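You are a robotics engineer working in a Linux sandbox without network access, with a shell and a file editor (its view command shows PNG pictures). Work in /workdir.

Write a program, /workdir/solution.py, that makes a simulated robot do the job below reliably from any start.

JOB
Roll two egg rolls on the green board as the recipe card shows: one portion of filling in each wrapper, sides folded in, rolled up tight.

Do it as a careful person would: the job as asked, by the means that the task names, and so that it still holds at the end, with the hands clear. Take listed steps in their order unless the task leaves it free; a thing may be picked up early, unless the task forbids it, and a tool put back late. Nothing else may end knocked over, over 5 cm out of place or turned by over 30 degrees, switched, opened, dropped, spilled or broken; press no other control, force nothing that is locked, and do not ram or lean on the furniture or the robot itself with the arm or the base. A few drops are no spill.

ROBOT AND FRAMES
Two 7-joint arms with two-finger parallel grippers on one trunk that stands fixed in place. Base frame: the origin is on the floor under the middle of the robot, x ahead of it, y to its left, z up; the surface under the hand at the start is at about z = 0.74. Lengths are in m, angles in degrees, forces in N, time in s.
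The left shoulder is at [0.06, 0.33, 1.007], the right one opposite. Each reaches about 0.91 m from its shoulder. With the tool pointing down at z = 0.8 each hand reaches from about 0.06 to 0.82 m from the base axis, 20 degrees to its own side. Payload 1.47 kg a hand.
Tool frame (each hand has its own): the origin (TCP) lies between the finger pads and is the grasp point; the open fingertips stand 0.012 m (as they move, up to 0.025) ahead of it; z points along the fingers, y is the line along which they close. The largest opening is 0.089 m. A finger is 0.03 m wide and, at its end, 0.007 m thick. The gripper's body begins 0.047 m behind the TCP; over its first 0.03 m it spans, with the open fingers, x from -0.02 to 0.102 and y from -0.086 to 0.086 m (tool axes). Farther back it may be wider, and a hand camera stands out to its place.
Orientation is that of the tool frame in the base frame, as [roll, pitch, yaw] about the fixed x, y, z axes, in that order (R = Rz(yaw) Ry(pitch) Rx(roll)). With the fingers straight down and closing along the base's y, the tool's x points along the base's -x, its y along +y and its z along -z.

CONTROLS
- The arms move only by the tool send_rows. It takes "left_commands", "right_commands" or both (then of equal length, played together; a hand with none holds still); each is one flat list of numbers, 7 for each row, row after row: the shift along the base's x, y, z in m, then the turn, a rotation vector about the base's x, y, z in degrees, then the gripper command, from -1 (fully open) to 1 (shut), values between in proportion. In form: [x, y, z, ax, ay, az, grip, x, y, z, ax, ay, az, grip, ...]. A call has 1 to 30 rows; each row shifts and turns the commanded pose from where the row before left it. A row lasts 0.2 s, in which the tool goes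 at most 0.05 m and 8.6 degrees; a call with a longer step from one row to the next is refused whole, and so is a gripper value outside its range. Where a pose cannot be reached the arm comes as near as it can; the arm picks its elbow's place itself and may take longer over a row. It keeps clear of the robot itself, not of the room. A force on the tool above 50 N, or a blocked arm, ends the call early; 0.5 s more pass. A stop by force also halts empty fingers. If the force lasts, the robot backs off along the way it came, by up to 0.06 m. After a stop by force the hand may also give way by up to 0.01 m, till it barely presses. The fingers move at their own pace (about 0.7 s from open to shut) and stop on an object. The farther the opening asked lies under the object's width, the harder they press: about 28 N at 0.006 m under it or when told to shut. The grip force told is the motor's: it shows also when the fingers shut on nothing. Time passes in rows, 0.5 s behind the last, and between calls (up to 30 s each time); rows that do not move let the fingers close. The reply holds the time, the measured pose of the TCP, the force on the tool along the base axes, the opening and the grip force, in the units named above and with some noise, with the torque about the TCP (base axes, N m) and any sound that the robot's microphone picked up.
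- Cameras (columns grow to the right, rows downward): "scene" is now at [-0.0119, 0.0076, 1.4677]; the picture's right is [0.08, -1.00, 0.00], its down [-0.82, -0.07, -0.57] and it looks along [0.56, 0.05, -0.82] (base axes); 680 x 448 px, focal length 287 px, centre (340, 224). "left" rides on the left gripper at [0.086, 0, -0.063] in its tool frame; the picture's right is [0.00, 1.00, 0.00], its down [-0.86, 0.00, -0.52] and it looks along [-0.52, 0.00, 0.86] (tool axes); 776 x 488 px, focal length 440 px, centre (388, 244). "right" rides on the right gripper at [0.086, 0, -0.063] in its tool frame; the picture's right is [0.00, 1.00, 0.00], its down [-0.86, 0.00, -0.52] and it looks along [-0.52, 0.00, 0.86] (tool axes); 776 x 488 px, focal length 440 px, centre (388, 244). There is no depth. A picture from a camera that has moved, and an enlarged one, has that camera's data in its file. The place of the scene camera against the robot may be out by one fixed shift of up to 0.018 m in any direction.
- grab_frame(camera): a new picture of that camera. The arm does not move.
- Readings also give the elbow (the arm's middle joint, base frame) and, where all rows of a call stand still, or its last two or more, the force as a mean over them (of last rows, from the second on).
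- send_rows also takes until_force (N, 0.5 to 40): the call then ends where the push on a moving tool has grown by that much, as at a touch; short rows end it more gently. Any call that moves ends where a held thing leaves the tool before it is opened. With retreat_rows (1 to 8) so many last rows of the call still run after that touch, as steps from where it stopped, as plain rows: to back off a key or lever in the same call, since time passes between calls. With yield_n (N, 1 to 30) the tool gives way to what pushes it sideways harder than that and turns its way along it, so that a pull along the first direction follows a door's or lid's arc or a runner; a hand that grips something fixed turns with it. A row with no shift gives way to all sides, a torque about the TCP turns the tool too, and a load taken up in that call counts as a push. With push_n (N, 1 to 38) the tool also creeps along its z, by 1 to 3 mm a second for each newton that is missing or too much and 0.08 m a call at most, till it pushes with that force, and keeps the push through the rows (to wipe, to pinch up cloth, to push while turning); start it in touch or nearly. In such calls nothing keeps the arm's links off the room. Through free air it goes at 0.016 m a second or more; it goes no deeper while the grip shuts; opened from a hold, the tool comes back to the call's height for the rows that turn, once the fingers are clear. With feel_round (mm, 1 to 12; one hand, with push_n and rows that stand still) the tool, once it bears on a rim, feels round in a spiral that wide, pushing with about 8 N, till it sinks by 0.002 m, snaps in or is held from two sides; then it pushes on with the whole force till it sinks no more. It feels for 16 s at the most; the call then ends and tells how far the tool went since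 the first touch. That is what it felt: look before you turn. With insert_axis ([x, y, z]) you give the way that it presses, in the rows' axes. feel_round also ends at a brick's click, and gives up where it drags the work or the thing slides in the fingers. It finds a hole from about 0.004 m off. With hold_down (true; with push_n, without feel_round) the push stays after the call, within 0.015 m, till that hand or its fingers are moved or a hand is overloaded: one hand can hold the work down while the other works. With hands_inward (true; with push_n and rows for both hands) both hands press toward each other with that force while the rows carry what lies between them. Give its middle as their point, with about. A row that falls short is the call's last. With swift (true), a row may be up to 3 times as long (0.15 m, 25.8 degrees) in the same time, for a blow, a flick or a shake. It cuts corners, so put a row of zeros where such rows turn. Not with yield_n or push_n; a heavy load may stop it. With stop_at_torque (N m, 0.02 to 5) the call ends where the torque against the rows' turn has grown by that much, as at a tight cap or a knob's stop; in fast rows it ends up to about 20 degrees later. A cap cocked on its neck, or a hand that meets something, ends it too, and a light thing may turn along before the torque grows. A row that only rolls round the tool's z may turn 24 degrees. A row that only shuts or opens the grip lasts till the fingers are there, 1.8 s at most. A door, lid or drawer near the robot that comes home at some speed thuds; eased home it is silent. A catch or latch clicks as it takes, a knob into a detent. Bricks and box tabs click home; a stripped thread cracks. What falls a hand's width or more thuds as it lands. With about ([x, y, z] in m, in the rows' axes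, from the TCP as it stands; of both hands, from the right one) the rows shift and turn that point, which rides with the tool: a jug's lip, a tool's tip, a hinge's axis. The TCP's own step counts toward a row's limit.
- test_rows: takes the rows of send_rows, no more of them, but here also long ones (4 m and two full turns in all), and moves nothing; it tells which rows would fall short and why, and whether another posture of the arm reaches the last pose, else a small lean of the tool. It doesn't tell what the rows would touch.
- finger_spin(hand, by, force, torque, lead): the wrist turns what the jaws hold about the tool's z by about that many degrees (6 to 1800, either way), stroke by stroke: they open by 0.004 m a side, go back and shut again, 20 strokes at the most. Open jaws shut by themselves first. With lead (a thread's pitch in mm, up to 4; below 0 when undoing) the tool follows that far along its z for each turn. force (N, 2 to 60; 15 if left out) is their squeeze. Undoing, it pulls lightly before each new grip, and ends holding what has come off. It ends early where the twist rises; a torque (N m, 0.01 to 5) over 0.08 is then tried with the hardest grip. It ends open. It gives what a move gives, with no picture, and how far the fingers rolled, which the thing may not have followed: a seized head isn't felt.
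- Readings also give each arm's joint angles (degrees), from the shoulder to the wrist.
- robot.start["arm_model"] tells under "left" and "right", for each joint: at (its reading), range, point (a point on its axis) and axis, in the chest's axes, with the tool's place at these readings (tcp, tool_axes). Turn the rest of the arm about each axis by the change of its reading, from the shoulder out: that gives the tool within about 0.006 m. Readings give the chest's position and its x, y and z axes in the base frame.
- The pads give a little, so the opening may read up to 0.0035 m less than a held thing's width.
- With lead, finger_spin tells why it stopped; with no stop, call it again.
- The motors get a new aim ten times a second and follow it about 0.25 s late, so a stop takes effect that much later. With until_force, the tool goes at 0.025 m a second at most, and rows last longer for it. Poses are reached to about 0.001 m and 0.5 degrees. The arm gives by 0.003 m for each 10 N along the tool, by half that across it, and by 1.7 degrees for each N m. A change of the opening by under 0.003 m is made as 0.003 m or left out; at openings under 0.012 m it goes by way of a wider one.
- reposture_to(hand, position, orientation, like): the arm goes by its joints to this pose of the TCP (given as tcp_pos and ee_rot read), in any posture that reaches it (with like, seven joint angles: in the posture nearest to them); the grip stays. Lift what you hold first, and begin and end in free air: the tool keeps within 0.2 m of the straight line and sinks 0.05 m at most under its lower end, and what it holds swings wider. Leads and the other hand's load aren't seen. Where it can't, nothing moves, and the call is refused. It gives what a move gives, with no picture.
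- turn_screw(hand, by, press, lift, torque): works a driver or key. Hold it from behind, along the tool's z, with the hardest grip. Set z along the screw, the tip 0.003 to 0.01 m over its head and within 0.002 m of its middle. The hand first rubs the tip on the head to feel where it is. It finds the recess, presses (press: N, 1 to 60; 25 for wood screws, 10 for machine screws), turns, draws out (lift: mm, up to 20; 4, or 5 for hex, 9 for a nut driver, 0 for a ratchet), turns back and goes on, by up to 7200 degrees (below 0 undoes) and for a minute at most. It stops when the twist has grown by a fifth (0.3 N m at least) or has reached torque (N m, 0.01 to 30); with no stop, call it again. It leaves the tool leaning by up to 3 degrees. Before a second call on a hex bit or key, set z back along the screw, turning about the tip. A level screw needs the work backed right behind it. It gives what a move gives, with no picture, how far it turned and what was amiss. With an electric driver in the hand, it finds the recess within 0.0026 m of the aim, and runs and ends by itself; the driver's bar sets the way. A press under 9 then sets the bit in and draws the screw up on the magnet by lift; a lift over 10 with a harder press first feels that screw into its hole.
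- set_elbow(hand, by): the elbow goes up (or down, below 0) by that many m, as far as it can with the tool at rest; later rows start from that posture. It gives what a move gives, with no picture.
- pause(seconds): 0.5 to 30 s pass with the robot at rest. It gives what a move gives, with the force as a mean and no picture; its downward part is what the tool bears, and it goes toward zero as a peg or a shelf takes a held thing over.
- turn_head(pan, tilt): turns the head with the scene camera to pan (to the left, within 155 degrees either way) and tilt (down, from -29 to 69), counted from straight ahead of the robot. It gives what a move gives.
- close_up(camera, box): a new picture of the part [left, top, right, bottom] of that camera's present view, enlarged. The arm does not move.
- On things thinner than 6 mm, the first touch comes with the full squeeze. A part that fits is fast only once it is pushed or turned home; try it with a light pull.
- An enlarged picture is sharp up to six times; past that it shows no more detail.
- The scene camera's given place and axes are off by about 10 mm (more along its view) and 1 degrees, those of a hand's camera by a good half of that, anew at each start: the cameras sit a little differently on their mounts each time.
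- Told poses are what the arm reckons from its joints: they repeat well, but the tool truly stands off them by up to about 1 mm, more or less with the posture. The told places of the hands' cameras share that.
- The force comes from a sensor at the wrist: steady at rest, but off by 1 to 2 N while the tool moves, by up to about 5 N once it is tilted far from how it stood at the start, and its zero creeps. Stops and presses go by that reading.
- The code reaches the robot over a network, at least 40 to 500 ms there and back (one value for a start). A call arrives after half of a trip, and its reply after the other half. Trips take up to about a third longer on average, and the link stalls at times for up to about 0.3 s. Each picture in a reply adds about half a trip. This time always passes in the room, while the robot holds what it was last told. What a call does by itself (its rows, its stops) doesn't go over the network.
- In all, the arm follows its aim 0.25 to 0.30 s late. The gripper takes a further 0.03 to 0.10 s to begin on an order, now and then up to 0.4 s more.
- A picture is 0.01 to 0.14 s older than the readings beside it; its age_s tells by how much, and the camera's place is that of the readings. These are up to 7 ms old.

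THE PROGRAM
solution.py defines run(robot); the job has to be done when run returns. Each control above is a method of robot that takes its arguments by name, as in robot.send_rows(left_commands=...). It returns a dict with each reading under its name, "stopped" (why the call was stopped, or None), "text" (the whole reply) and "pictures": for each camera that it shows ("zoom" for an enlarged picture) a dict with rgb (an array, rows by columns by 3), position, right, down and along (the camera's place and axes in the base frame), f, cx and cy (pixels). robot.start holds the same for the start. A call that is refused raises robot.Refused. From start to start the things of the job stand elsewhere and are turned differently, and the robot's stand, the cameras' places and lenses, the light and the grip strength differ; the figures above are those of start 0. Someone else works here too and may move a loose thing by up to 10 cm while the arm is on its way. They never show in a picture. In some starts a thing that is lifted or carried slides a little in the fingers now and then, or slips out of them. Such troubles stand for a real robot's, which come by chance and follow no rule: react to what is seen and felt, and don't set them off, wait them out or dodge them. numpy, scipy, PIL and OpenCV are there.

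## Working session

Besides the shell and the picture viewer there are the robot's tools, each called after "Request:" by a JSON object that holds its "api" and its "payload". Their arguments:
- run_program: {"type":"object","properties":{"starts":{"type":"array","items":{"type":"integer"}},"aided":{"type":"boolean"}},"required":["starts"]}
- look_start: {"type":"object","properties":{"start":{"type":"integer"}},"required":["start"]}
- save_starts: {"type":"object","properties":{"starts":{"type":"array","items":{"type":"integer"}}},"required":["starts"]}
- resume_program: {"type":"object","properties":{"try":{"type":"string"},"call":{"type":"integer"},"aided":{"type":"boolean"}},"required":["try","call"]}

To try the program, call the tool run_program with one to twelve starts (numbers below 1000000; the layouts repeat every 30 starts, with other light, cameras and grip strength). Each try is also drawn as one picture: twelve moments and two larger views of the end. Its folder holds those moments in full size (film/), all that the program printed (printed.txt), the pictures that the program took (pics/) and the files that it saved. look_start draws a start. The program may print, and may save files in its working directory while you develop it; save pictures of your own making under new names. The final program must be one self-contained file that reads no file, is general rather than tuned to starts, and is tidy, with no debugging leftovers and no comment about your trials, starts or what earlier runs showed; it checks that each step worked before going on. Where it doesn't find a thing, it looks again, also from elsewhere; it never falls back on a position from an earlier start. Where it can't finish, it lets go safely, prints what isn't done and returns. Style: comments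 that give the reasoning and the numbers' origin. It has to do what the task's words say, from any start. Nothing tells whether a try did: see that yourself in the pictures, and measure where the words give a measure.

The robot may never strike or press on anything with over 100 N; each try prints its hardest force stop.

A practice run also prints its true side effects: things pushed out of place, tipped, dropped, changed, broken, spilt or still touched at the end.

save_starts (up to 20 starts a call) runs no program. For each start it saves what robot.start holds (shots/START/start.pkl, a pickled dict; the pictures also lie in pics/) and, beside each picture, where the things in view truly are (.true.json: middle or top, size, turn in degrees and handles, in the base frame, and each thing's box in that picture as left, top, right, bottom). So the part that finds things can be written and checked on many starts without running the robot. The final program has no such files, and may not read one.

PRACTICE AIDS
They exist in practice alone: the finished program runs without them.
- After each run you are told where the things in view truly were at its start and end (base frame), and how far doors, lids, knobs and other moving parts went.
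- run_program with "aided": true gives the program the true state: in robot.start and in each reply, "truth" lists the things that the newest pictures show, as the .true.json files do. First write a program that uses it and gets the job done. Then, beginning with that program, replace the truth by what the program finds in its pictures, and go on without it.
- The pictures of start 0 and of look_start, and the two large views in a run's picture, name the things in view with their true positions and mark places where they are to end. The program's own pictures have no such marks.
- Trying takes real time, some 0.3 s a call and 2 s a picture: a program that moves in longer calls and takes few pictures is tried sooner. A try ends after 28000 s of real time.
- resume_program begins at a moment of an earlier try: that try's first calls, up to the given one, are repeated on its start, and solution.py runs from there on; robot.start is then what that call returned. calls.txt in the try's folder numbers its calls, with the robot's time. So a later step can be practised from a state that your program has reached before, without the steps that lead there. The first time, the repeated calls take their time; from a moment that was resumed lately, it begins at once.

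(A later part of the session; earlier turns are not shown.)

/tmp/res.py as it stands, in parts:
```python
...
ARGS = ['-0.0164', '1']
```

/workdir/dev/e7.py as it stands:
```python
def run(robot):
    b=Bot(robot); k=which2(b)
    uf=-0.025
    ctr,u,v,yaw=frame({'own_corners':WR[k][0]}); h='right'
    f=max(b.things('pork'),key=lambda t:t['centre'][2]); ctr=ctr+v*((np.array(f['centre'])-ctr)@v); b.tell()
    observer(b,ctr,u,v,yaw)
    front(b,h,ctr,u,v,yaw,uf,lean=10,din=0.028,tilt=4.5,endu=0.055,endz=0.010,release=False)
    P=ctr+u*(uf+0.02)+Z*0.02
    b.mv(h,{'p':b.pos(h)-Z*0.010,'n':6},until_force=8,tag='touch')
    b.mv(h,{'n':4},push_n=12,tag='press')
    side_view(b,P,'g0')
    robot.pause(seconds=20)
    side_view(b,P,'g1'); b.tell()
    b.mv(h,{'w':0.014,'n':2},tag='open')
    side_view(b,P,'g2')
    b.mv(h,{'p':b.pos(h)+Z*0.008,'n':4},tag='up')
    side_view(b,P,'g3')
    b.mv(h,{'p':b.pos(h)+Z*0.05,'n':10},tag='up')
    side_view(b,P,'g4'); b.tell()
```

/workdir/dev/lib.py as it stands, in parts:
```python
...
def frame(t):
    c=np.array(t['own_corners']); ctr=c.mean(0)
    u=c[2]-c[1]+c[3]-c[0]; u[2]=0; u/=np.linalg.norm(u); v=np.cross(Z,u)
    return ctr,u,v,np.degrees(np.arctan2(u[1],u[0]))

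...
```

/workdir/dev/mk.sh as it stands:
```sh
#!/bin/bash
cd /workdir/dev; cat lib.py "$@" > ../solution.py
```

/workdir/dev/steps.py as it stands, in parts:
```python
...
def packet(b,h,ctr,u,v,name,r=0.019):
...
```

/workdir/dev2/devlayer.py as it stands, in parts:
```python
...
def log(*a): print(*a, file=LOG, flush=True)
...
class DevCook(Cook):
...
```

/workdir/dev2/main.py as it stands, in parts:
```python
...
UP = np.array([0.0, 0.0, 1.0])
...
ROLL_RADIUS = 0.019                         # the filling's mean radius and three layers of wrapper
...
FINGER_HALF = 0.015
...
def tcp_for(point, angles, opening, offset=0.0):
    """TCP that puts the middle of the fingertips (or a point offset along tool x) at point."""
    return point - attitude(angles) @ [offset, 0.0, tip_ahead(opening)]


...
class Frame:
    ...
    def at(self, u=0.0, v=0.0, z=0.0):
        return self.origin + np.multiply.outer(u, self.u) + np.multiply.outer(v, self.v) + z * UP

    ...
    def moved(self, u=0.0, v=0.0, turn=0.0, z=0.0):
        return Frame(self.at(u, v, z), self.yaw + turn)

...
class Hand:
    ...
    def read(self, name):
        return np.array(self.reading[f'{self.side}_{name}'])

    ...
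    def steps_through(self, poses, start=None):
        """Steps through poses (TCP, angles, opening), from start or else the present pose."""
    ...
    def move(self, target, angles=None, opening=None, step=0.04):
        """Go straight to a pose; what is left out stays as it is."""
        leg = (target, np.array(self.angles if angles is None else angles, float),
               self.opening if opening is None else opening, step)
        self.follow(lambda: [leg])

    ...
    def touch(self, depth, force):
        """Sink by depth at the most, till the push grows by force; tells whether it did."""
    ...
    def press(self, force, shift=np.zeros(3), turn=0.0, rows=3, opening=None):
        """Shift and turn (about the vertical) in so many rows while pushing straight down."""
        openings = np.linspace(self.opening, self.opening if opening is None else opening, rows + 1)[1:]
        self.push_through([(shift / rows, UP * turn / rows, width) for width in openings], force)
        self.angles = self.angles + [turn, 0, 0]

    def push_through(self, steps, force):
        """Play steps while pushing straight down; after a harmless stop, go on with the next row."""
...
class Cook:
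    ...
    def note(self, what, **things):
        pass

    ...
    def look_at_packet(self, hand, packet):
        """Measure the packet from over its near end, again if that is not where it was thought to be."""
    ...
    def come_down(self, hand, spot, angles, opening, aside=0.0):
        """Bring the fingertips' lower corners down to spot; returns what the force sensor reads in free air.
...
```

```bash
cd /workdir/dev2; cat r.py; echo ------; cat e7.py; echo ------; cat x_u.py; echo -----; cat mk.sh fin.sh
```

```text
"""r.py RUN START PACKET exp.py : build a solution that resumes right after that packet picture."""
import sys,re,subprocess
run,start,name,exp=sys.argv[1:5]
L=open('/workdir/runs/%s_start%s/log.txt'%(run,start)).read().splitlines()
mounts=[eval(l.split('mount ')[1]) for l in L if l.startswith('calibrated')]
i=[k for k,l in enumerate(L) if l.startswith('packet') and ' %s '%name in l][0]
call=int(L[i].split('#')[1].split()[0])
side=[l for l in L[:i] if l.startswith('   .')][-1].split()[2]
length=float(re.search(r' L (\S+)',L[i])[1])
open('/tmp/res.py','w').write('''
class Resume(DevCook):
    def work(s):
        for h, m in zip(s.hands, %r): h.mount = np.array(m); h.parked = True
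        h = s.hands[%d]; h.parked = False; h.level = True
        h.angles = Rotation.from_matrix(h.rot @ attitude((0, 0, 0))).as_euler('ZYX', degrees=True)
        eye = h.pos + h.rot @ CAMERA_IN_TOOL
        s.board = Frame(np.r_[eye[:2], BOARD_Z], h.angles[0]).moved(u=-0.05)
        s.tag = 'R'; log('==', 'R')
        p = s.packet_in(h.look(), Frame(np.r_[eye[:2], BOARD_Z], h.angles[0]), %r)
        experiment(s, h, p)
COOK = Resume
'''%(mounts,side=='r',length)+open(exp).read()+'\nARGS = %r\n'%(sys.argv[5:],))
subprocess.run(['./mk.sh','/tmp/res.py'])
print('try %s_start%s call %d'%(run,start,call))
------
DevCook.check_board = lambda s, v: None
def experiment(s, h, p):
    s.watch = False
    real = s.come_down; first = [float(ARGS[0])]
    def once(hand, spot, angles, opening, aside=0.0):
        return real(hand, spot, angles, opening, first.pop() if first else aside)
    s.come_down = once
    p = s.lay_flaps(h, p)
    for _ in range(int(ARGS[1])):
        rolled, _ = s.next_stroke(h, p, p.length, 0, False)
        p.frame, p.length = p.frame.moved(u=rolled / 2), p.length - rolled / 2
        p = s.look_at_packet(h, p)
DevCook.clear = lambda s: None
------
DevCook.watch = False
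-----
#!/bin/bash
cd /workdir/dev2; cat main.py devlayer.py "$@" > ../solution.py; python3 -m pyflakes main.py 2>/dev/null; python3 -c "import ast;ast.parse(open('/workdir/solution.py').read())"
#!/bin/bash
cd /workdir/dev2; python3 - <<'PY'
s=open('main.py').read()
s=s.replace("    def note(self, what, **things):\n        pass\n\n","")
s=''.join(l for l in s.splitlines(True) if 'self.note(' not in l)
compile(s,'solution.py','exec')
open('../solution.py','w').write(s)
PY
```

```bash
cd /workdir/dev2; cat devlayer.py
```

```text
# ======================================================== dev layer (logging only)
import pickle, time, traceback
LOG = open('log.txt', 'a')
def log(*a): print(*a, file=LOG, flush=True)
def r3(x, n=3): return np.round(np.array(x, float), n).tolist()

class Spy:
    def __init__(s, robot): s.r = robot; s.start = robot.start; s.Refused = robot.Refused; s.truth = None; s.n = 0; s.pic = None
    def __getattr__(s, name):
        def call(**kw):
            r = getattr(s.r, name)(**kw); s.n += 1
            if name in ('grab_frame', 'close_up'):
                s.truth = r.get('truth'); s.pic = list(r['pictures'].values())[0]
            if name == 'send_rows':
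                h = 'left' if 'left_commands' in kw else 'right'
                log('   .%d t=%s %s n=%d %s p=%s F=%s w=%s g=%s %s %s' % (s.n, r['time'], h[0], len(kw[h + '_commands']) // 7, 'P' if 'push_n' in kw else 'U' if 'until_force' in kw else '-', r[h + '_tcp_pos'], r[h + '_contact_force'], r[h + '_width'], r[h + '_grasp_force'], (r['stopped'] or '')[:60], r.get('sound') or ''))
            return r
        return call

class DevCook(Cook):
    count = 0; tag = 'x'; watch = True
    def near(s, name, p):
        ts = [t for t in (s.robot.truth or []) if name in t['name'] and np.linalg.norm((np.array(t['centre']) - p)[:2]) < 0.13]
        return min(ts, key=lambda t: np.linalg.norm(np.array(t['centre']) - p), default=None)
    def keep(s, name):
        cv2.imwrite(name + '.jpg', np.ascontiguousarray(np.array(s.robot.pic['rgb'], np.uint8)[..., ::-1]))
    def note(s, what, **k):
        out = ''
        f = k.get('frame')
        if what in ('calibrated', 'sheet'):
            t = s.near('wrapper', f.origin); out = 'miss %.4f z %.4f' % (k['miss'], BOARD_Z)
            if t: out += ' err %s' % r3(f.local(np.array(t['own_corners']).mean(0)), 4)
            if what == 'calibrated': out += ' mount %s' % r3(k['hand'].mount, 4)
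        elif what in ('filling', 'placed'):
            t = s.near('pork', f.origin)
            if t: out = 'err %s yawerr %.1f tilt %s' % (r3(f.local(np.array(t['centre'])), 4), nearest_turn(t['yaw'] + 90 - f.yaw, 0, 180), t['tilt'])
            if what == 'placed': out += ' off %s skew %.1f' % (r3(k['off'], 4), k['skew'])
        elif what in ('grip', 'pinch'): out = 'w %s g %s' % (k['hand'].read('width'), k['hand'].read('grasp_force'))
        elif what == 'packet':
            p = k['packet']; s.count += 1; name = '%s%02d' % (s.tag, s.count); s.keep(name)
            out = '%s at %s yaw %.1f L %.3f W %.3f tail %.3f' % (name, r3(s.board.local(p.frame.origin)), p.frame.yaw, p.length, p.width, p.tail_off)
            if p.pink is not None: out += ' pink %s n%d' % (r3(np.percentile(p.pink[:, 0], [5, 95])), len(p.pink))
            t = s.near('pork', p.frame.origin); w = s.near('wrapper', p.frame.at(p.length / 2))
            if t: out += ' | core %s skew %.0f tilt %s' % (r3(p.frame.local(np.array(t['centre']))), nearest_turn(t['yaw'] + 90 - p.frame.yaw, 0, 180), t['tilt'])
            if w: out += ' | far %s top %.3f open %s' % (r3(p.frame.local(np.array(w['own_corners'])[2:].mean(0))), w['top_z'] - BOARD_Z, w['lies_open'])
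            if w and t: out += ' ears %s' % r3([[*(p.frame.local(np.array(c)) - p.frame.local(np.array(t['centre']))), c[2] - BOARD_Z] for c in w['own_corners'][:2]])
        elif what == 'free':
            h = k['hand']; s.free = h.read('contact_force'), h.read('torque'); out = '%s q %s E %s' % (h.side, r3(h.read('joint angles'), 0), r3(h.read('elbow'), 2))
        elif what == 'lane':
            h = k['hand']; out = '%s near %s turn %.0f strain %.3f' % (h.side, r3(s.board.local(f.origin)), f.yaw - s.board.yaw, s.strain(h, f, k['length']))
        elif what == 'stroke':
            h = k['hand']; F = h.read('contact_force') - s.free[0]; T = h.read('torque') - s.free[1]
            x = -(T @ f.v + 0.008 * (F @ f.u)) / max(F[2], 1)
            out = 'tcp %.3f z %.4f F %.1f %.1f %.1f contact %.3f (%.3f) side %.3f' % (f.local(h.pos)[0], k['height'], F @ f.u, F @ f.v, F[2], f.local(h.pos)[0] + x, x, T @ f.u / max(F[2], 1))
            if s.watch:
                s.robot.grab_frame(camera=h.side)
                t = s.near('pork', h.pos); w = s.near('wrapper', h.pos)
                if t: out += ' | core %.3f z %.3f tilt %s skew %.0f' % (f.local(np.array(t['centre']))[0], t['centre'][2] - BOARD_Z, t['tilt'], nearest_turn(t['yaw'] + 90 - f.yaw, 0, 180))
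                if w: out += ' far %.3f' % f.local(np.array(w['own_corners'])[2:].mean(0))[0]
        else: out = ' '.join('%s=%s' % kv for kv in k.items())
        log(what, '#%d' % s.robot.n, out)
    def fold_sides(s, index):
        s.tag = 'RL'[index]; s.count = 0; s.index = index; log('==', s.tag)
        return super().fold_sides(index)

def run(robot):
    cook = COOK(Spy(robot))
    try:
        cook.work()
    except GiveUp as trouble:
        print(f'Not done: {trouble}')
    except Exception:
        print(traceback.format_exc())
    cook.clear()
COOK = DevCook
```

```bash
cd /workdir/dev2; cat > e8.py <<'E'
DevCook.check_board = lambda s, v: None
def probe(s, hand, packet, force, noses, lead, opening, advance=0.024, pace=0.003, R=ROLL_RADIUS, back=True):
    core = packet.frame.moved(u=packet.core); top = 0.048
    def pose(rolled):
        nose = np.radians(np.interp(rolled, np.linspace(0, advance, len(noses)), noses))
        angles = np.array([core.yaw, np.degrees(nose) - 90, 0])
        turned = np.arcsin(lead / R) + rolled / R
        contact = min(turned, nose)
        unwound = R * (turned - contact)
        tip = core.at(rolled + R * np.sin(contact) + unwound * np.cos(nose), 0, top + R * (np.cos(contact) - 1) - unwound * np.sin(nose))
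        return tcp_for(tip, angles, opening, -FINGER_HALF), angles, opening
    poses = [pose(r) for r in np.linspace(0, advance, int(round(advance / pace)) + 1)]
    steps = hand.steps_through(poses[1:], poses[0])
    log('VARIANT', force, noses, lead, opening)
    free = s.come_down(hand, core.at(lead, 0, top), poses[0][1], opening)
    hand.touch(hand.height - 0.021, 2.5)
    hand.press(force + free[2], rows=2)
    s.watch = False
    s.note('stroke', hand=hand, frame=core, height=hand.height)
    s.watch = True
    part = len(steps) // 2
    for k in range(0, len(steps), part):
        hand.push_through(steps[k:k + part], force + free[2])
        s.note('stroke', hand=hand, frame=core, height=hand.height)
    s.watch = False
    if back:
        hand.push_through([(-a, -b, c) for a, b, c in steps[::-1]], force + free[2])
        hand.angles = poses[0][1]
    else:
        hand.angles = poses[-1][1]
    hand.move(hand.pos + 0.016 * UP, step=0.004)
    return s.look_at_packet(hand, packet)
def experiment(s, h, p):
    for v in eval(ARGS[0]):
        p = probe(s, h, p, *v)
DevCook.clear = lambda s: None
E
python3 r.py 099 277 R05 e8.py "[(4,(10,11),-0.002,0.065),(12,(6,6),-0.002,0.065),(12,(10,11),-0.002,0.02),(12,(10,11),-0.002,0.086),(8,(25,25),0.002,0.065),(8,(45,45),0.0,0.065),(12,(10,11),-0.002,0.065)]"
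```

```text
try 099_start277 call 145
```

Request:
{"api": "resume_program", "payload": {"try": "099_start277", "call": 145, "aided": true}}

```text
start 277: the program ran to its end; ended at 468 s after 111 calls; force stops 0; side effects: none; picture: runs/100_start277/film.png
truly, at the start (base frame, m): square wrapper middle [0.482, 0.239, 0.753], its own corners [[0.375, 0.348, 0.753], [0.373, 0.133, 0.753], [0.588, 0.13, 0.753], [0.59, 0.345, 0.753]], 100% lying open; square wrapper middle [0.479, -0.011, 0.753], its own corners [[0.373, 0.098, 0.753], [0.371, -0.117, 0.753], [0.586, -0.12, 0.753], [0.588, 0.095, 0.753]], 100% lying open; pork filling portion middle [0.499, -0.268, 0.756], turned -78.0 degrees; pork filling portion middle [0.568, -0.253, 0.756], turned -78.0 degrees; green rolling board middle [0.481, 0.114, 0.746], turned -91.0 degrees; square filling dish middle [0.534, -0.261, 0.746], turned -78.0 degrees; recipe card middle [0.783, 0.137, 0.873], turned -86.0 degrees; mini egg roll middle [0.39, -0.51, 0.757], turned 0.0 degrees; mini egg roll middle [0.51, -0.51, 0.757], turned 0.0 degrees; mini egg roll middle [0.39, -0.562, 0.757], turned 0.0 degrees
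truly, at the end (base frame, m): square wrapper middle [0.482, 0.239, 0.753], its own corners [[0.375, 0.348, 0.753], [0.373, 0.133, 0.753], [0.588, 0.13, 0.753], [0.59, 0.345, 0.753]], 100% lying open; square wrapper middle [0.47, -0.048, 0.766], its own corners [[0.441, -0.019, 0.767], [0.45, -0.107, 0.776], [0.525, -0.046, 0.754], [0.524, -0.042, 0.754]], 22% lying open; pork filling portion middle [0.402, 0.238, 0.765], turned -91.0 degrees; green rolling board middle [0.481, 0.114, 0.746], turned -91.0 degrees; square filling dish middle [0.534, -0.261, 0.746], turned -78.0 degrees; mini egg roll middle [0.39, -0.51, 0.757], turned 0.0 degrees; mini egg roll middle [0.39, -0.562, 0.757], turned 0.0 degrees; mini egg roll middle [0.39, -0.614, 0.757], turned 0.0 degrees; mini egg roll middle [0.39, -0.666, 0.757], turned 0.0 degrees; small baking sheet middle [0.45, -0.588, 0.745], turned -90.0 degrees; mini egg roll middle [0.51, -0.51, 0.757], turned 0.0 degrees; mini egg roll middle [0.51, -0.562, 0.757], turned 0.0 degrees; mini egg roll middle [0.51, -0.614, 0.757], turned 0.0 degrees; rack leg middle [0.38, -0.8, 0.783], turned -90.0 degrees; mini egg roll middle [0.51, -0.666, 0.757], turned 0.0 degrees; recipe card middle [0.783, 0.137, 0.873], turned -86.0 degrees
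```

```bash
cd /workdir; grep -v '^   \.' runs/100_start277/log.txt | grep -v '^free' | cut -c1-170
```

```text
== R
packet #1 R01 at [0.064, 0.004] yaw -0.2 L 0.092 W 0.120 tail 0.004 | core [0.023, 0.001] skew -1 tilt 9 | far [0.092, 0.005] top 0.036 open 0.23 ears [[-0.016, 0.03, 0.0
VARIANT 4 (10, 11) -0.002 0.065
stroke #6 tcp -0.018 z 0.0324 F 0.3 0.5 3.7 contact -0.010 (0.007) side -0.005
stroke #8 tcp 0.004 z 0.0310 F -1.6 -0.2 3.4 contact 0.011 (0.007) side 0.006 | core 0.010 z 0.017 tilt 22 skew 0 far 0.068
stroke #10 tcp 0.028 z 0.0300 F -2.3 0.1 5.0 contact 0.020 (-0.008) side 0.016 | core 0.020 z 0.020 tilt 44 skew 0 far 0.070
packet #14 R02 at [0.066, 0.004] yaw -0.2 L 0.089 W 0.121 tail 0.004 | core [0.023, 0.001] skew -4 tilt 9 | far [0.09, 0.004] top 0.035 open 0.22 ears [[-0.016, 0.032, 0.
VARIANT 12 (6, 6) -0.002 0.065
stroke #19 tcp -0.018 z 0.0316 F 0.5 0.1 7.6 contact -0.002 (0.017) side -0.001
stroke #21 tcp 0.004 z 0.0308 F -3.5 0.9 12.5 contact 0.015 (0.011) side 0.022 | core 0.011 z 0.017 tilt 30 skew -3 far 0.066
stroke #23 tcp 0.026 z 0.0306 F -4.9 -0.3 11.7 contact 0.027 (0.001) side 0.021 | core 0.026 z 0.018 tilt 36 skew 0 far 0.077
packet #28 R03 at [0.077, 0.002] yaw -0.2 L 0.090 W 0.120 tail 0.004 | core [0.023, 0.001] skew -4 tilt 12 | far [0.09, 0.004] top 0.036 open 0.23 ears [[-0.018, 0.032, 0
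VARIANT 12 (10, 11) -0.002 0.02
stroke #33 tcp -0.023 z 0.0317 F 1.1 2.0 9.2 contact 0.000 (0.023) side 0.011
stroke #35 tcp -0.000 z 0.0301 F -2.4 0.6 10.0 contact 0.016 (0.016) side 0.000 | core 0.010 z 0.017 tilt 27 skew -3 far 0.066
stroke #37 tcp 0.022 z 0.0305 F -6.0 -0.0 13.5 contact 0.022 (0.001) side -0.002 | core 0.024 z 0.018 tilt 40 skew -1 far 0.074
packet #42 R04 at [0.083, 0.001] yaw 1.1 L 0.092 W 0.120 tail 0.004 | core [0.023, 0.001] skew -2 tilt 16 | far [0.091, 0.004] top 0.036 open 0.23 ears [[-0.018, 0.033, 0
VARIANT 12 (10, 11) -0.002 0.086
stroke #47 tcp -0.011 z 0.0305 F 0.1 -0.6 8.0 contact 0.001 (0.012) side -0.006
stroke #49 tcp 0.013 z 0.0285 F -1.2 0.0 12.5 contact 0.016 (0.003) side 0.007 | core 0.011 z 0.017 tilt 27 skew -2 far 0.067
stroke #51 tcp 0.034 z 0.0270 F -5.9 0.3 13.5 contact 0.023 (-0.011) side 0.013 | core 0.022 z 0.018 tilt 38 skew 2 far 0.072
packet #56 R05 at [0.088, 0.002] yaw 1.1 L 0.089 W 0.120 tail 0.002 | core [0.022, 0.001] skew -3 tilt 16 | far [0.088, 0.002] top 0.036 open 0.23 ears [[-0.018, 0.032, 0
VARIANT 8 (25, 25) 0.002 0.065
stroke #61 tcp -0.008 z 0.0314 F 1.1 0.9 5.2 contact 0.007 (0.016) side -0.002
stroke #63 tcp 0.014 z 0.0262 F -0.3 0.3 5.4 contact 0.026 (0.012) side 0.007 | core 0.010 z 0.017 tilt 24 skew -2 far 0.064
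stroke #65 tcp 0.037 z 0.0184 F -0.8 0.6 2.7 contact 0.028 (-0.009) side -0.007 | core 0.013 z 0.018 tilt 29 skew -2 far 0.065
packet #70 R06 at [0.068, 0.002] yaw 1.1 L 0.086 W 0.121 tail 0.002 | core [0.022, -0.001] skew -3 tilt 5 | far [0.086, 0.002] top 0.035 open 0.22 ears [[-0.018, 0.033, 0
packet #72 R07 at [0.068, 0.001] yaw 1.1 L 0.086 W 0.120 tail 0.003 | core [0.023, -0.0] skew -3 tilt 5 | far [0.086, 0.003] top 0.035 open 0.22 ears [[-0.018, 0.033, 0.0
VARIANT 8 (45, 45) 0.0 0.065
stroke #79 tcp -0.002 z 0.0307 F 1.1 0.9 6.1 contact 0.000 (0.002) side 0.013
stroke #81 tcp 0.020 z 0.0261 F 0.3 0.6 5.9 contact 0.005 (-0.015) side 0.016 | core 0.010 z 0.018 tilt 32 skew -1 far 0.062
stroke #83 tcp 0.041 z 0.0128 F 0.4 -0.2 0.3 contact -0.041 (-0.082) side 0.042 | core -0.001 z 0.017 tilt 16 skew -3 far 0.062
ask head #89 
packet #93 R08 at [-0.007, -0.003] yaw -0.2 L 0.091 W 0.121 tail 0.004 | core [0.059, 0.004] skew -1 tilt 15 | far [0.122, 0.008] top 0.036 open 0.22 ears [[-0.02, 0.033,
packet #97 R09 at [0.03, 0.001] yaw 0.8 L 0.086 W 0.120 tail 0.003 | core [0.023, -0.0] skew -2 tilt 15 | far [0.085, 0.003] top 0.036 open 0.22 ears [[-0.02, 0.033, 0.01
VARIANT 12 (10, 11) -0.002 0.065
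stroke #102 tcp -0.017 z 0.0308 F 0.7 1.5 8.2 contact 0.009 (0.026) side 0.013
stroke #104 tcp 0.005 z 0.0298 F -3.5 2.0 13.2 contact 0.009 (0.004) side 0.022 | core 0.010 z 0.017 tilt 23 skew -1 far 0.061
stroke #106 tcp 0.028 z 0.0302 F -4.7 1.3 12.4 contact 0.019 (-0.008) side 0.014 | core 0.021 z 0.020 tilt 39 skew 3 far 0.066
packet #111 R10 at [0.033, -0.003] yaw 2.2 L 0.086 W 0.120 tail 0.003 | core [0.021, 0.001] skew -1 tilt 19 | far [0.085, 0.004] top 0.036 open 0.22 ears [[-0.019, 0.032,
```

```bash
cd /workdir/dev2; sed -i 's/part = len(steps) \/\/ 2/part = 4/' e8.py; python3 r.py 099 277 R05 e8.py "[(4,(10,14),-0.002,0.065,0.06,0.003,0.019,False)]"
```

```text
try 099_start277 call 145
```

Request:
{"api": "resume_program", "payload": {"try": "099_start277", "call": 145, "aided": true}}

```text
start 277: the program ran to its end; ended at 319 s after 19 calls; force stops 0; side effects: none; picture: runs/101_start277/film.png
truly, at the start (base frame, m): square wrapper middle [0.482, 0.239, 0.753], its own corners [[0.375, 0.348, 0.753], [0.373, 0.133, 0.753], [0.588, 0.13, 0.753], [0.59, 0.345, 0.753]], 100% lying open; square wrapper middle [0.479, -0.011, 0.753], its own corners [[0.373, 0.098, 0.753], [0.371, -0.117, 0.753], [0.586, -0.12, 0.753], [0.588, 0.095, 0.753]], 100% lying open; pork filling portion middle [0.499, -0.268, 0.756], turned -78.0 degrees; pork filling portion middle [0.568, -0.253, 0.756], turned -78.0 degrees; green rolling board middle [0.481, 0.114, 0.746], turned -91.0 degrees; square filling dish middle [0.534, -0.261, 0.746], turned -78.0 degrees; recipe card middle [0.783, 0.137, 0.873], turned -86.0 degrees; mini egg roll middle [0.39, -0.51, 0.757], turned 0.0 degrees; mini egg roll middle [0.51, -0.51, 0.757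], turned 0.0 degrees; mini egg roll middle [0.39, -0.562, 0.757], turned 0.0 degrees
truly, at the end (base frame, m): square wrapper middle [0.482, 0.239, 0.753], its own corners [[0.375, 0.348, 0.753], [0.373, 0.133, 0.753], [0.588, 0.13, 0.753], [0.59, 0.345, 0.753]], 100% lying open; square wrapper middle [0.53, -0.044, 0.766], its own corners [[0.506, -0.014, 0.775], [0.506, -0.1, 0.779], [0.585, -0.045, 0.755], [0.584, -0.04, 0.755]], 21% lying open; pork filling portion middle [0.402, 0.238, 0.765], turned -91.0 degrees; green rolling board middle [0.481, 0.114, 0.746], turned -91.0 degrees; square filling dish middle [0.534, -0.261, 0.746], turned -78.0 degrees; mini egg roll middle [0.39, -0.51, 0.757], turned 0.0 degrees; mini egg roll middle [0.39, -0.562, 0.757], turned 0.0 degrees; mini egg roll middle [0.39, -0.614, 0.757], turned 0.0 degrees; mini egg roll middle [0.39, -0.666, 0.757], turned 0.0 degrees; small baking sheet middle [0.45, -0.588, 0.745], turned -90.0 degrees; mini egg roll middle [0.51, -0.51, 0.757], turned 0.0 degrees; recipe card middle [0.783, 0.137, 0.873], turned -86.0 degrees; mini egg roll middle [0.51, -0.562, 0.757], turned 0.0 degrees; mini egg roll middle [0.51, -0.614, 0.757], turned 0.0 degrees; rack leg middle [0.38, -0.8, 0.783], turned -90.0 degrees; mini egg roll middle [0.51, -0.666, 0.757], turned 0.0 degrees
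```

```bash
cd /workdir; grep -v '^   \.' runs/101_start277/log.txt | grep -v '^free' | cut -c1-170
```

```text
== R
packet #1 R01 at [0.063, 0.005] yaw 0.0 L 0.093 W 0.120 tail 0.004 | far [0.093, 0.004] top 0.036 open 0.23
VARIANT 4 (10, 14) -0.002 0.065
stroke #6 tcp -0.019 z 0.0323 F 0.2 0.4 3.5 contact 0.018 (0.037) side -0.000
stroke #8 tcp 0.004 z 0.0312 F -1.8 -0.2 4.0 contact 0.016 (0.011) side 0.010 far 0.069
stroke #10 tcp 0.028 z 0.0301 F -2.8 0.3 5.7 contact 0.023 (-0.005) side 0.019 far 0.071
stroke #12 tcp 0.051 z 0.0305 F -2.6 -0.4 5.8 contact 0.034 (-0.017) side 0.014 far 0.083
stroke #14 tcp 0.078 z 0.0277 F -0.5 -0.2 -0.1 contact 0.112 (0.034) side -0.000 far 0.090
stroke #16 tcp 0.101 z 0.0197 F -1.1 -0.3 1.5 contact 0.047 (-0.054) side 0.000
packet #19 R02 at [0.092, 0.004] yaw 0.0 L 0.086 W 0.121 tail 0.004 | far [0.086, 0.004] top 0.037 open 0.21
```

```bash
cd /workdir/dev2; cat > q8.sh <<'E'
#!/bin/bash
cd /workdir; d=$(ls -d runs/*_start* | sort | tail -1); echo $d; grep -v '^   \.' $d/log.txt | grep -v '^free' | cut -c1-150; cat $d/printed.txt
E
chmod +x q8.sh; python3 r.py 099 277 R05 e8.py "[(12,(18,18),0.0,0.065,0.036,0.003),(26,(10,12),-0.002,0.065,0.036,0.003),(12,(10,12),-0.002,0.065,0.04,0.01)]"
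```

```text
try 099_start277 call 145
```

Request:
{"api": "resume_program", "payload": {"try": "099_start277", "call": 145, "aided": true}}

```text
start 277: the program ran to its end; ended at 381 s after 55 calls; force stops 0; side effects: none; picture: runs/102_start277/film.png
truly, at the start (base frame, m): square wrapper middle [0.482, 0.239, 0.753], its own corners [[0.375, 0.348, 0.753], [0.373, 0.133, 0.753], [0.588, 0.13, 0.753], [0.59, 0.345, 0.753]], 100% lying open; square wrapper middle [0.479, -0.011, 0.753], its own corners [[0.373, 0.098, 0.753], [0.371, -0.117, 0.753], [0.586, -0.12, 0.753], [0.588, 0.095, 0.753]], 100% lying open; pork filling portion middle [0.499, -0.268, 0.756], turned -78.0 degrees; pork filling portion middle [0.568, -0.253, 0.756], turned -78.0 degrees; green rolling board middle [0.481, 0.114, 0.746], turned -91.0 degrees; square filling dish middle [0.534, -0.261, 0.746], turned -78.0 degrees; recipe card middle [0.783, 0.137, 0.873], turned -86.0 degrees; mini egg roll middle [0.39, -0.51, 0.757], turned 0.0 degrees; mini egg roll middle [0.51, -0.51, 0.757], turned 0.0 degrees; mini egg roll middle [0.39, -0.562, 0.757], turned 0.0 degrees
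truly, at the end (base frame, m): square wrapper middle [0.482, 0.239, 0.753], its own corners [[0.375, 0.348, 0.753], [0.373, 0.133, 0.753], [0.588, 0.13, 0.753], [0.59, 0.345, 0.753]], 100% lying open; square wrapper middle [0.449, -0.048, 0.766], its own corners [[0.43, -0.016, 0.773], [0.423, -0.105, 0.779], [0.501, -0.05, 0.754], [0.5, -0.045, 0.755]], 21% lying open; pork filling portion middle [0.402, 0.238, 0.765], turned -91.0 degrees; green rolling board middle [0.481, 0.114, 0.746], turned -91.0 degrees; square filling dish middle [0.534, -0.261, 0.746], turned -78.0 degrees; mini egg roll middle [0.39, -0.51, 0.757], turned 0.0 degrees; mini egg roll middle [0.39, -0.562, 0.757], turned 0.0 degrees; mini egg roll middle [0.39, -0.614, 0.757], turned 0.0 degrees; mini egg roll middle [0.39, -0.666, 0.757], turned 0.0 degrees; small baking sheet middle [0.45, -0.588, 0.745], turned -90.0 degrees; mini egg roll middle [0.51, -0.51, 0.757], turned 0.0 degrees; mini egg roll middle [0.51, -0.562, 0.757], turned 0.0 degrees; mini egg roll middle [0.51, -0.614, 0.757], turned 0.0 degrees; rack leg middle [0.38, -0.8, 0.783], turned -90.0 degrees; mini egg roll middle [0.51, -0.666, 0.757], turned 0.0 degrees; recipe card middle [0.783, 0.137, 0.873], turned -86.0 degrees
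```

```bash
/workdir/dev2/q8.sh
```

```text
runs/102_start277
== R
packet #1 R01 at [0.063, 0.005] yaw 0.0 L 0.093 W 0.120 tail 0.004 | far [0.093, 0.004] top 0.036 open 0.23
VARIANT 12 (18, 18) 0.0 0.065
stroke #6 tcp -0.012 z 0.0315 F 1.2 0.7 7.5 contact -0.006 (0.005) side 0.005
stroke #8 tcp 0.011 z 0.0279 F -1.6 1.3 11.0 contact 0.021 (0.010) side 0.009 far 0.069
stroke #10 tcp 0.033 z 0.0257 F -4.0 1.6 12.0 contact 0.024 (-0.008) side 0.019 far 0.069
stroke #12 tcp 0.057 z 0.0168 F 0.1 -0.2 0.3 contact 0.056 (-0.001) side 0.010 far 0.070
ask head #18 
packet #22 R02 at [-0.015, -0.0] yaw -3.2 L 0.092 W 0.121 tail 0.005 | far [0.124, 0.012] top 0.037 open 0.22
packet #26 R03 at [0.021, 0.003] yaw -3.2 L 0.089 W 0.121 tail 0.005 | far [0.088, 0.007] top 0.037 open 0.22
VARIANT 26 (10, 12) -0.002 0.065
stroke #31 tcp -0.014 z 0.0307 F 2.0 2.8 17.7 contact 0.004 (0.018) side 0.011
stroke #33 tcp 0.007 z 0.0289 F -6.6 3.8 28.8 contact 0.012 (0.005) side 0.017 far 0.064
stroke #35 tcp 0.029 z 0.0277 F -8.2 3.6 25.8 contact 0.020 (-0.009) side 0.013 far 0.065
stroke #37 tcp 0.053 z 0.0281 F -7.0 0.6 26.2 contact 0.026 (-0.026) side 0.006 far 0.067
packet #43 R04 at [0.021, 0.002] yaw -4.1 L 0.086 W 0.124 tail 0.005 | far [0.085, 0.006] top 0.036 open 0.22
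VARIANT 12 (10, 12) -0.002 0.065
stroke #48 tcp -0.018 z 0.0318 F -0.6 1.0 9.6 contact -0.001 (0.016) side 0.014
stroke #50 tcp 0.062 z 0.0322 F -2.2 -0.4 19.5 contact 0.042 (-0.020) side 0.010 far 0.063
packet #55 R05 at [0.013, 0.001] yaw -5.5 L 0.082 W 0.123 tail 0.006 | far [0.081, 0.008] top 0.037 open 0.21
```

```bash
cd /workdir/dev2; python3 r.py 099 277 R05 e8.py "[(12,(10,14),-0.002,0.065,0.069,0.01,0.019,False)]"; sed -i 's/part = 4/part = 4 if pace < 0.006 else 99/' e8.py;  python3 r.py 099 277 R05 e8.py "[(12,(10,14),-0.002,0.065,0.069,0.01,0.019,False)]"
```

```text
try 099_start277 call 145
try 099_start277 call 145
```

Request:
{"api": "resume_program", "payload": {"try": "099_start277", "call": 145, "aided": true}}

```text
start 277: the program ran to its end; ended at 314 s after 13 calls; force stops 0; side effects: none; picture: runs/103_start277/film.png
truly, at the start (base frame, m): square wrapper middle [0.482, 0.239, 0.753], its own corners [[0.375, 0.348, 0.753], [0.373, 0.133, 0.753], [0.588, 0.13, 0.753], [0.59, 0.345, 0.753]], 100% lying open; square wrapper middle [0.479, -0.011, 0.753], its own corners [[0.373, 0.098, 0.753], [0.371, -0.117, 0.753], [0.586, -0.12, 0.753], [0.588, 0.095, 0.753]], 100% lying open; pork filling portion middle [0.499, -0.268, 0.756], turned -78.0 degrees; pork filling portion middle [0.568, -0.253, 0.756], turned -78.0 degrees; green rolling board middle [0.481, 0.114, 0.746], turned -91.0 degrees; square filling dish middle [0.534, -0.261, 0.746], turned -78.0 degrees; recipe card middle [0.783, 0.137, 0.873], turned -86.0 degrees; mini egg roll middle [0.39, -0.51, 0.757], turned 0.0 degrees; mini egg roll middle [0.51, -0.51, 0.757], turned 0.0 degrees; mini egg roll middle [0.39, -0.562, 0.757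], turned 0.0 degrees
truly, at the end (base frame, m): square wrapper middle [0.482, 0.239, 0.753], its own corners [[0.375, 0.348, 0.753], [0.373, 0.133, 0.753], [0.588, 0.13, 0.753], [0.59, 0.345, 0.753]], 100% lying open; square wrapper middle [0.563, -0.046, 0.771], its own corners [[0.578, -0.018, 0.78], [0.582, -0.101, 0.777], [0.584, -0.044, 0.755], [0.582, -0.04, 0.755]], 12% lying open; pork filling portion middle [0.402, 0.238, 0.765], turned -91.0 degrees; green rolling board middle [0.481, 0.114, 0.746], turned -91.0 degrees; square filling dish middle [0.534, -0.261, 0.746], turned -78.0 degrees; mini egg roll middle [0.39, -0.51, 0.757], turned 0.0 degrees; mini egg roll middle [0.39, -0.562, 0.757], turned 0.0 degrees; mini egg roll middle [0.39, -0.614, 0.757], turned 0.0 degrees; recipe card middle [0.783, 0.137, 0.873], turned -86.0 degrees; mini egg roll middle [0.39, -0.666, 0.757], turned 0.0 degrees; small baking sheet middle [0.45, -0.588, 0.745], turned -90.0 degrees; mini egg roll middle [0.51, -0.51, 0.757], turned 0.0 degrees; mini egg roll middle [0.51, -0.562, 0.757], turned 0.0 degrees; mini egg roll middle [0.51, -0.614, 0.757], turned 0.0 degrees; rack leg middle [0.38, -0.8, 0.783], turned -90.0 degrees; mini egg roll middle [0.51, -0.666, 0.757], turned 0.0 degrees
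```

```bash
/workdir/dev2/q8.sh
```

```text
runs/103_start277
== R
packet #1 R01 at [0.063, 0.005] yaw 0.0 L 0.093 W 0.120 tail 0.004 | far [0.093, 0.004] top 0.036 open 0.23
VARIANT 12 (10, 14) -0.002 0.065
stroke #6 tcp -0.017 z 0.0313 F 0.6 1.7 8.5 contact -0.001 (0.016) side 0.002
stroke #8 tcp 0.119 z 0.0222 F -1.1 -0.5 4.6 contact 0.075 (-0.044) side 0.011
packet #11 R02 at [0.135, 0.002] yaw 1.9 L 0.055 W 0.126 tail 0.001 | far [0.042, 0.006] top 0.043 open 0.12
packet #13 R03 at [0.135, 0.003] yaw 1.9 L 0.045 W 0.126 tail 0.002 | far [0.041, 0.005] top 0.043 open 0.12
```

```bash
cd /workdir; python3 - <<'E'
import re,glob
import numpy as np
rows=[]
for f in sorted(glob.glob('runs/08[89]_start*/log.txt')+glob.glob('runs/099_start*/log.txt')):
    L=open(f).read().split('\n')
    last=prev=None
    for l in L:
        m=re.match(r'packet #(\d+) (\w+) at \[([-\d.]+), ([-\d.]+)\].* L ([\d.]+) W ([\d.]+).*tilt (\d+).*far \[([-\d.]+),.*top ([\d.]+) open ([\d.]+)',l)
        if m: prev,last=last,m
        s=re.match(r'seam #\d+ seam=([\d.]+)',l)
        if s and last and float(last[5])<0.063:
            rows.append((float(prev[5]),int(prev[7]),float(last[5]),float(s[1]),float(last[8]),int(last[7]),float(last[9]),float(last[10]),f.split('/')[1],last[2]))
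rows.sort()
for r in rows: print('Lb %.3f tilt %3d | L %.3f est %.3f true %.3f tilt %3d top %.3f open %.2f'%r[:8],r[8][9:],r[9], ' d %.3f'%(r[0]-r[4]))
E
```

```text
Lb 0.049 tilt 176 | L 0.054 est 0.031 true 0.024 tilt 135 top 0.041 open 0.13 210 R07  d 0.025
Lb 0.050 tilt 165 | L 0.050 est 0.037 true 0.042 tilt 159 top 0.042 open 0.13 251 R07  d 0.008
Lb 0.050 tilt 177 | L 0.053 est 0.026 true 0.027 tilt 140 top 0.039 open 0.13 240 R07  d 0.023
Lb 0.051 tilt 153 | L 0.051 est 0.038 true 0.040 tilt 151 top 0.041 open 0.13 213 L08  d 0.011
Lb 0.051 tilt 168 | L 0.052 est 0.035 true 0.039 tilt 159 top 0.041 open 0.13 214 L07  d 0.012
Lb 0.051 tilt 179 | L 0.052 est 0.024 true 0.028 tilt 126 top 0.041 open 0.13 221 L07  d 0.023
Lb 0.052 tilt 147 | L 0.051 est 0.040 true 0.043 tilt 153 top 0.041 open 0.13 213 L07  d 0.009
Lb 0.054 tilt 173 | L 0.055 est 0.034 true 0.037 tilt 152 top 0.041 open 0.14 210 L07  d 0.017
Lb 0.073 tilt  49 | L 0.054 est 0.020 true 0.022 tilt  89 top 0.042 open 0.13 223 R15  d 0.051
Lb 0.073 tilt  57 | L 0.055 est 0.022 true 0.023 tilt  68 top 0.041 open 0.13 250 R14  d 0.050
Lb 0.078 tilt 108 | L 0.054 est 0.030 true 0.033 tilt 104 top 0.043 open 0.13 159 L08  d 0.045
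Lb 0.079 tilt 101 | L 0.055 est 0.033 true 0.038 tilt 138 top 0.044 open 0.14 253 L09  d 0.041
Lb 0.080 tilt   3 | L 0.055 est 0.019 true 0.023 tilt 160 top 0.037 open 0.13 182 R09  d 0.057
Lb 0.080 tilt 112 | L 0.056 est 0.021 true 0.022 tilt  50 top 0.039 open 0.14 216 L08  d 0.058
Lb 0.082 tilt  12 | L 0.051 est 0.032 true 0.036 tilt 108 top 0.046 open 0.12 249 L09  d 0.046
Lb 0.082 tilt  22 | L 0.050 est 0.029 true 0.032 tilt  90 top 0.044 open 0.11 246 R08  d 0.050
Lb 0.087 tilt  19 | L 0.056 est 0.020 true 0.023 tilt 150 top 0.038 open 0.13 185 R06  d 0.064
Lb 0.088 tilt   4 | L 0.054 est 0.025 true 0.026 tilt 178 top 0.038 open 0.13 212 R06  d 0.062
Lb 0.088 tilt  21 | L 0.054 est 0.028 true 0.031 tilt 174 top 0.041 open 0.13 254 R06  d 0.057
Lb 0.089 tilt   9 | L 0.057 est 0.022 true 0.028 tilt 162 top 0.038 open 0.13 159 R06  d 0.061
Lb 0.089 tilt  21 | L 0.054 est 0.025 true 0.028 tilt 149 top 0.041 open 0.12 219 R08  d 0.061
Lb 0.090 tilt   2 | L 0.052 est 0.029 true 0.033 tilt 158 top 0.040 open 0.12 212 R06  d 0.057
Lb 0.091 tilt   2 | L 0.053 est 0.029 true 0.034 tilt 149 top 0.042 open 0.12 211 L06  d 0.057
Lb 0.091 tilt   8 | L 0.054 est 0.028 true 0.033 tilt 174 top 0.040 open 0.13 218 L06  d 0.058
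Lb 0.091 tilt  17 | L 0.053 est 0.029 true 0.031 tilt 165 top 0.041 open 0.13 242 R06  d 0.060
Lb 0.091 tilt  28 | L 0.052 est 0.031 true 0.035 tilt 155 top 0.043 open 0.13 215 L06  d 0.056
Lb 0.092 tilt   3 | L 0.049 est 0.035 true 0.037 tilt 161 top 0.042 open 0.12 244 R06  d 0.055
Lb 0.092 tilt   4 | L 0.054 est 0.027 true 0.030 tilt 176 top 0.038 open 0.13 194 R06  d 0.062
Lb 0.092 tilt   5 | L 0.054 est 0.030 true 0.034 tilt 175 top 0.039 open 0.13 248 L06  d 0.058
Lb 0.092 tilt   7 | L 0.054 est 0.028 true 0.033 tilt 176 top 0.040 open 0.13 194 L06  d 0.059
Lb 0.092 tilt   8 | L 0.056 est 0.025 true 0.030 tilt 180 top 0.039 open 0.14 270 L06  d 0.062
Lb 0.092 tilt   9 | L 0.054 est 0.029 true 0.032 tilt 177 top 0.039 open 0.13 211 R06  d 0.060
Lb 0.092 tilt  12 | L 0.054 est 0.028 true 0.031 tilt 165 top 0.039 open 0.13 252 R07  d 0.061
Lb 0.092 tilt  30 | L 0.056 est 0.030 true 0.034 tilt 141 top 0.041 open 0.14 240 L06  d 0.058
Lb 0.093 tilt   1 | L 0.052 est 0.032 true 0.034 tilt 167 top 0.041 open 0.12 244 L06  d 0.059
Lb 0.093 tilt   1 | L 0.054 est 0.030 true 0.033 tilt 166 top 0.041 open 0.13 243 L06  d 0.060
Lb 0.093 tilt   3 | L 0.053 est 0.031 true 0.037 tilt 175 top 0.040 open 0.12 223 L07  d 0.056
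Lb 0.093 tilt   4 | L 0.053 est 0.031 true 0.036 tilt 158 top 0.040 open 0.12 246 L06  d 0.057
Lb 0.093 tilt   5 | L 0.054 est 0.031 true 0.034 tilt 175 top 0.039 open 0.13 243 R06  d 0.059
Lb 0.093 tilt   6 | L 0.053 est 0.031 true 0.036 tilt 172 top 0.041 open 0.12 248 R06  d 0.057
Lb 0.094 tilt   7 | L 0.052 est 0.036 true 0.036 tilt 156 top 0.043 open 0.12 185 L06  d 0.058
Lb 0.094 tilt   9 | L 0.052 est 0.035 true 0.039 tilt 167 top 0.042 open 0.13 220 R07  d 0.055
Lb 0.094 tilt  10 | L 0.054 est 0.030 true 0.034 tilt 169 top 0.040 open 0.13 224 L06  d 0.060
Lb 0.094 tilt  11 | L 0.054 est 0.028 true 0.033 tilt 151 top 0.041 open 0.13 242 L06  d 0.061
Lb 0.094 tilt  12 | L 0.054 est 0.033 true 0.035 tilt 176 top 0.041 open 0.13 270 R06  d 0.059
Lb 0.094 tilt  16 | L 0.054 est 0.032 true 0.036 tilt 174 top 0.041 open 0.13 254 L06  d 0.058
Lb 0.094 tilt  18 | L 0.052 est 0.033 true 0.036 tilt 178 top 0.041 open 0.12 214 R06  d 0.058
Lb 0.094 tilt  22 | L 0.052 est 0.038 true 0.043 tilt 174 top 0.042 open 0.12 249 R06  d 0.051
Lb 0.094 tilt  27 | L 0.054 est 0.031 true 0.027 tilt 126 top 0.045 open 0.13 212 L10  d 0.067
Lb 0.095 tilt  11 | L 0.052 est 0.037 true 0.039 tilt 177 top 0.041 open 0.13 245 L06  d 0.056
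Lb 0.095 tilt  15 | L 0.049 est 0.046 true 0.040 tilt 176 top 0.042 open 0.12 210 R06  d 0.055
Lb 0.095 tilt  20 | L 0.052 est 0.033 true 0.035 tilt 160 top 0.041 open 0.13 221 R06  d 0.060
Lb 0.095 tilt  32 | L 0.053 est 0.033 true 0.035 tilt 135 top 0.044 open 0.13 224 R06  d 0.060
Lb 0.096 tilt   3 | L 0.054 est 0.033 true 0.038 tilt 169 top 0.042 open 0.12 222 R07  d 0.058
Lb 0.096 tilt   4 | L 0.053 est 0.034 true 0.034 tilt 174 top 0.039 open 0.13 218 R06  d 0.062
Lb 0.096 tilt   5 | L 0.052 est 0.037 true 0.039 tilt 163 top 0.042 open 0.13 222 L06  d 0.057
Lb 0.096 tilt  17 | L 0.052 est 0.033 true 0.037 tilt 161 top 0.041 open 0.13 277 L06  d 0.059
Lb 0.096 tilt  25 | L 0.057 est 0.028 true 0.033 tilt 136 top 0.042 open 0.14 252 L07  d 0.063
Lb 0.097 tilt  32 | L 0.052 est 0.030 true 0.032 tilt 133 top 0.042 open 0.14 245 R06  d 0.065
Lb 0.098 tilt   3 | L 0.052 est 0.036 true 0.038 tilt 167 top 0.042 open 0.13 241 L06  d 0.060
Lb 0.098 tilt   8 | L 0.052 est 0.034 true 0.035 tilt 159 top 0.045 open 0.13 219 L06  d 0.063
Lb 0.098 tilt  29 | L 0.055 est 0.033 true 0.037 tilt 129 top 0.043 open 0.13 251 L06  d 0.061
Lb 0.099 tilt  21 | L 0.051 est 0.038 true 0.040 tilt 159 top 0.042 open 0.13 182 L06  d 0.059
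Lb 0.100 tilt   1 | L 0.052 est 0.039 true 0.041 tilt 179 top 0.039 open 0.12 253 R06  d 0.059
Lb 0.100 tilt   2 | L 0.052 est 0.038 true 0.039 tilt 179 top 0.039 open 0.13 193 R06  d 0.061
Lb 0.100 tilt  15 | L 0.051 est 0.039 true 0.039 tilt 158 top 0.042 open 0.13 216 R06  d 0.061
Lb 0.100 tilt  19 | L 0.054 est 0.037 true 0.042 tilt 156 top 0.041 open 0.13 220 L07  d 0.058
Lb 0.101 tilt   7 | L 0.056 est 0.036 true 0.038 tilt 149 top 0.043 open 0.13 250 L07  d 0.063
Lb 0.102 tilt   3 | L 0.050 est 0.038 true 0.045 tilt 178 top 0.041 open 0.12 193 L07  d 0.057
Lb 0.102 tilt  10 | L 0.050 est 0.041 true 0.044 tilt 165 top 0.043 open 0.13 251 R06  d 0.058
Lb 0.103 tilt   2 | L 0.054 est 0.039 true 0.042 tilt 172 top 0.041 open 0.13 215 R06  d 0.061
Lb 0.103 tilt   8 | L 0.054 est 0.036 true 0.041 tilt 156 top 0.041 open 0.13 213 R06  d 0.062
Lb 0.104 tilt   2 | L 0.050 est 0.043 true 0.045 tilt 177 top 0.041 open 0.12 240 R06  d 0.059
Lb 0.104 tilt   6 | L 0.051 est 0.045 true 0.047 tilt 179 top 0.041 open 0.13 221 L06  d 0.057
Lb 0.104 tilt   6 | L 0.054 est 0.038 true 0.040 tilt 155 top 0.042 open 0.13 241 R07  d 0.064
Lb 0.106 tilt   5 | L 0.052 est 0.042 true 0.043 tilt 147 top 0.042 open 0.13 213 L06  d 0.063
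Lb 0.107 tilt   5 | L 0.051 est 0.048 true 0.049 tilt 168 top 0.043 open 0.13 214 L06  d 0.058
Lb 0.107 tilt   7 | L 0.054 est 0.042 true 0.045 tilt 173 top 0.042 open 0.13 210 L06  d 0.062
```

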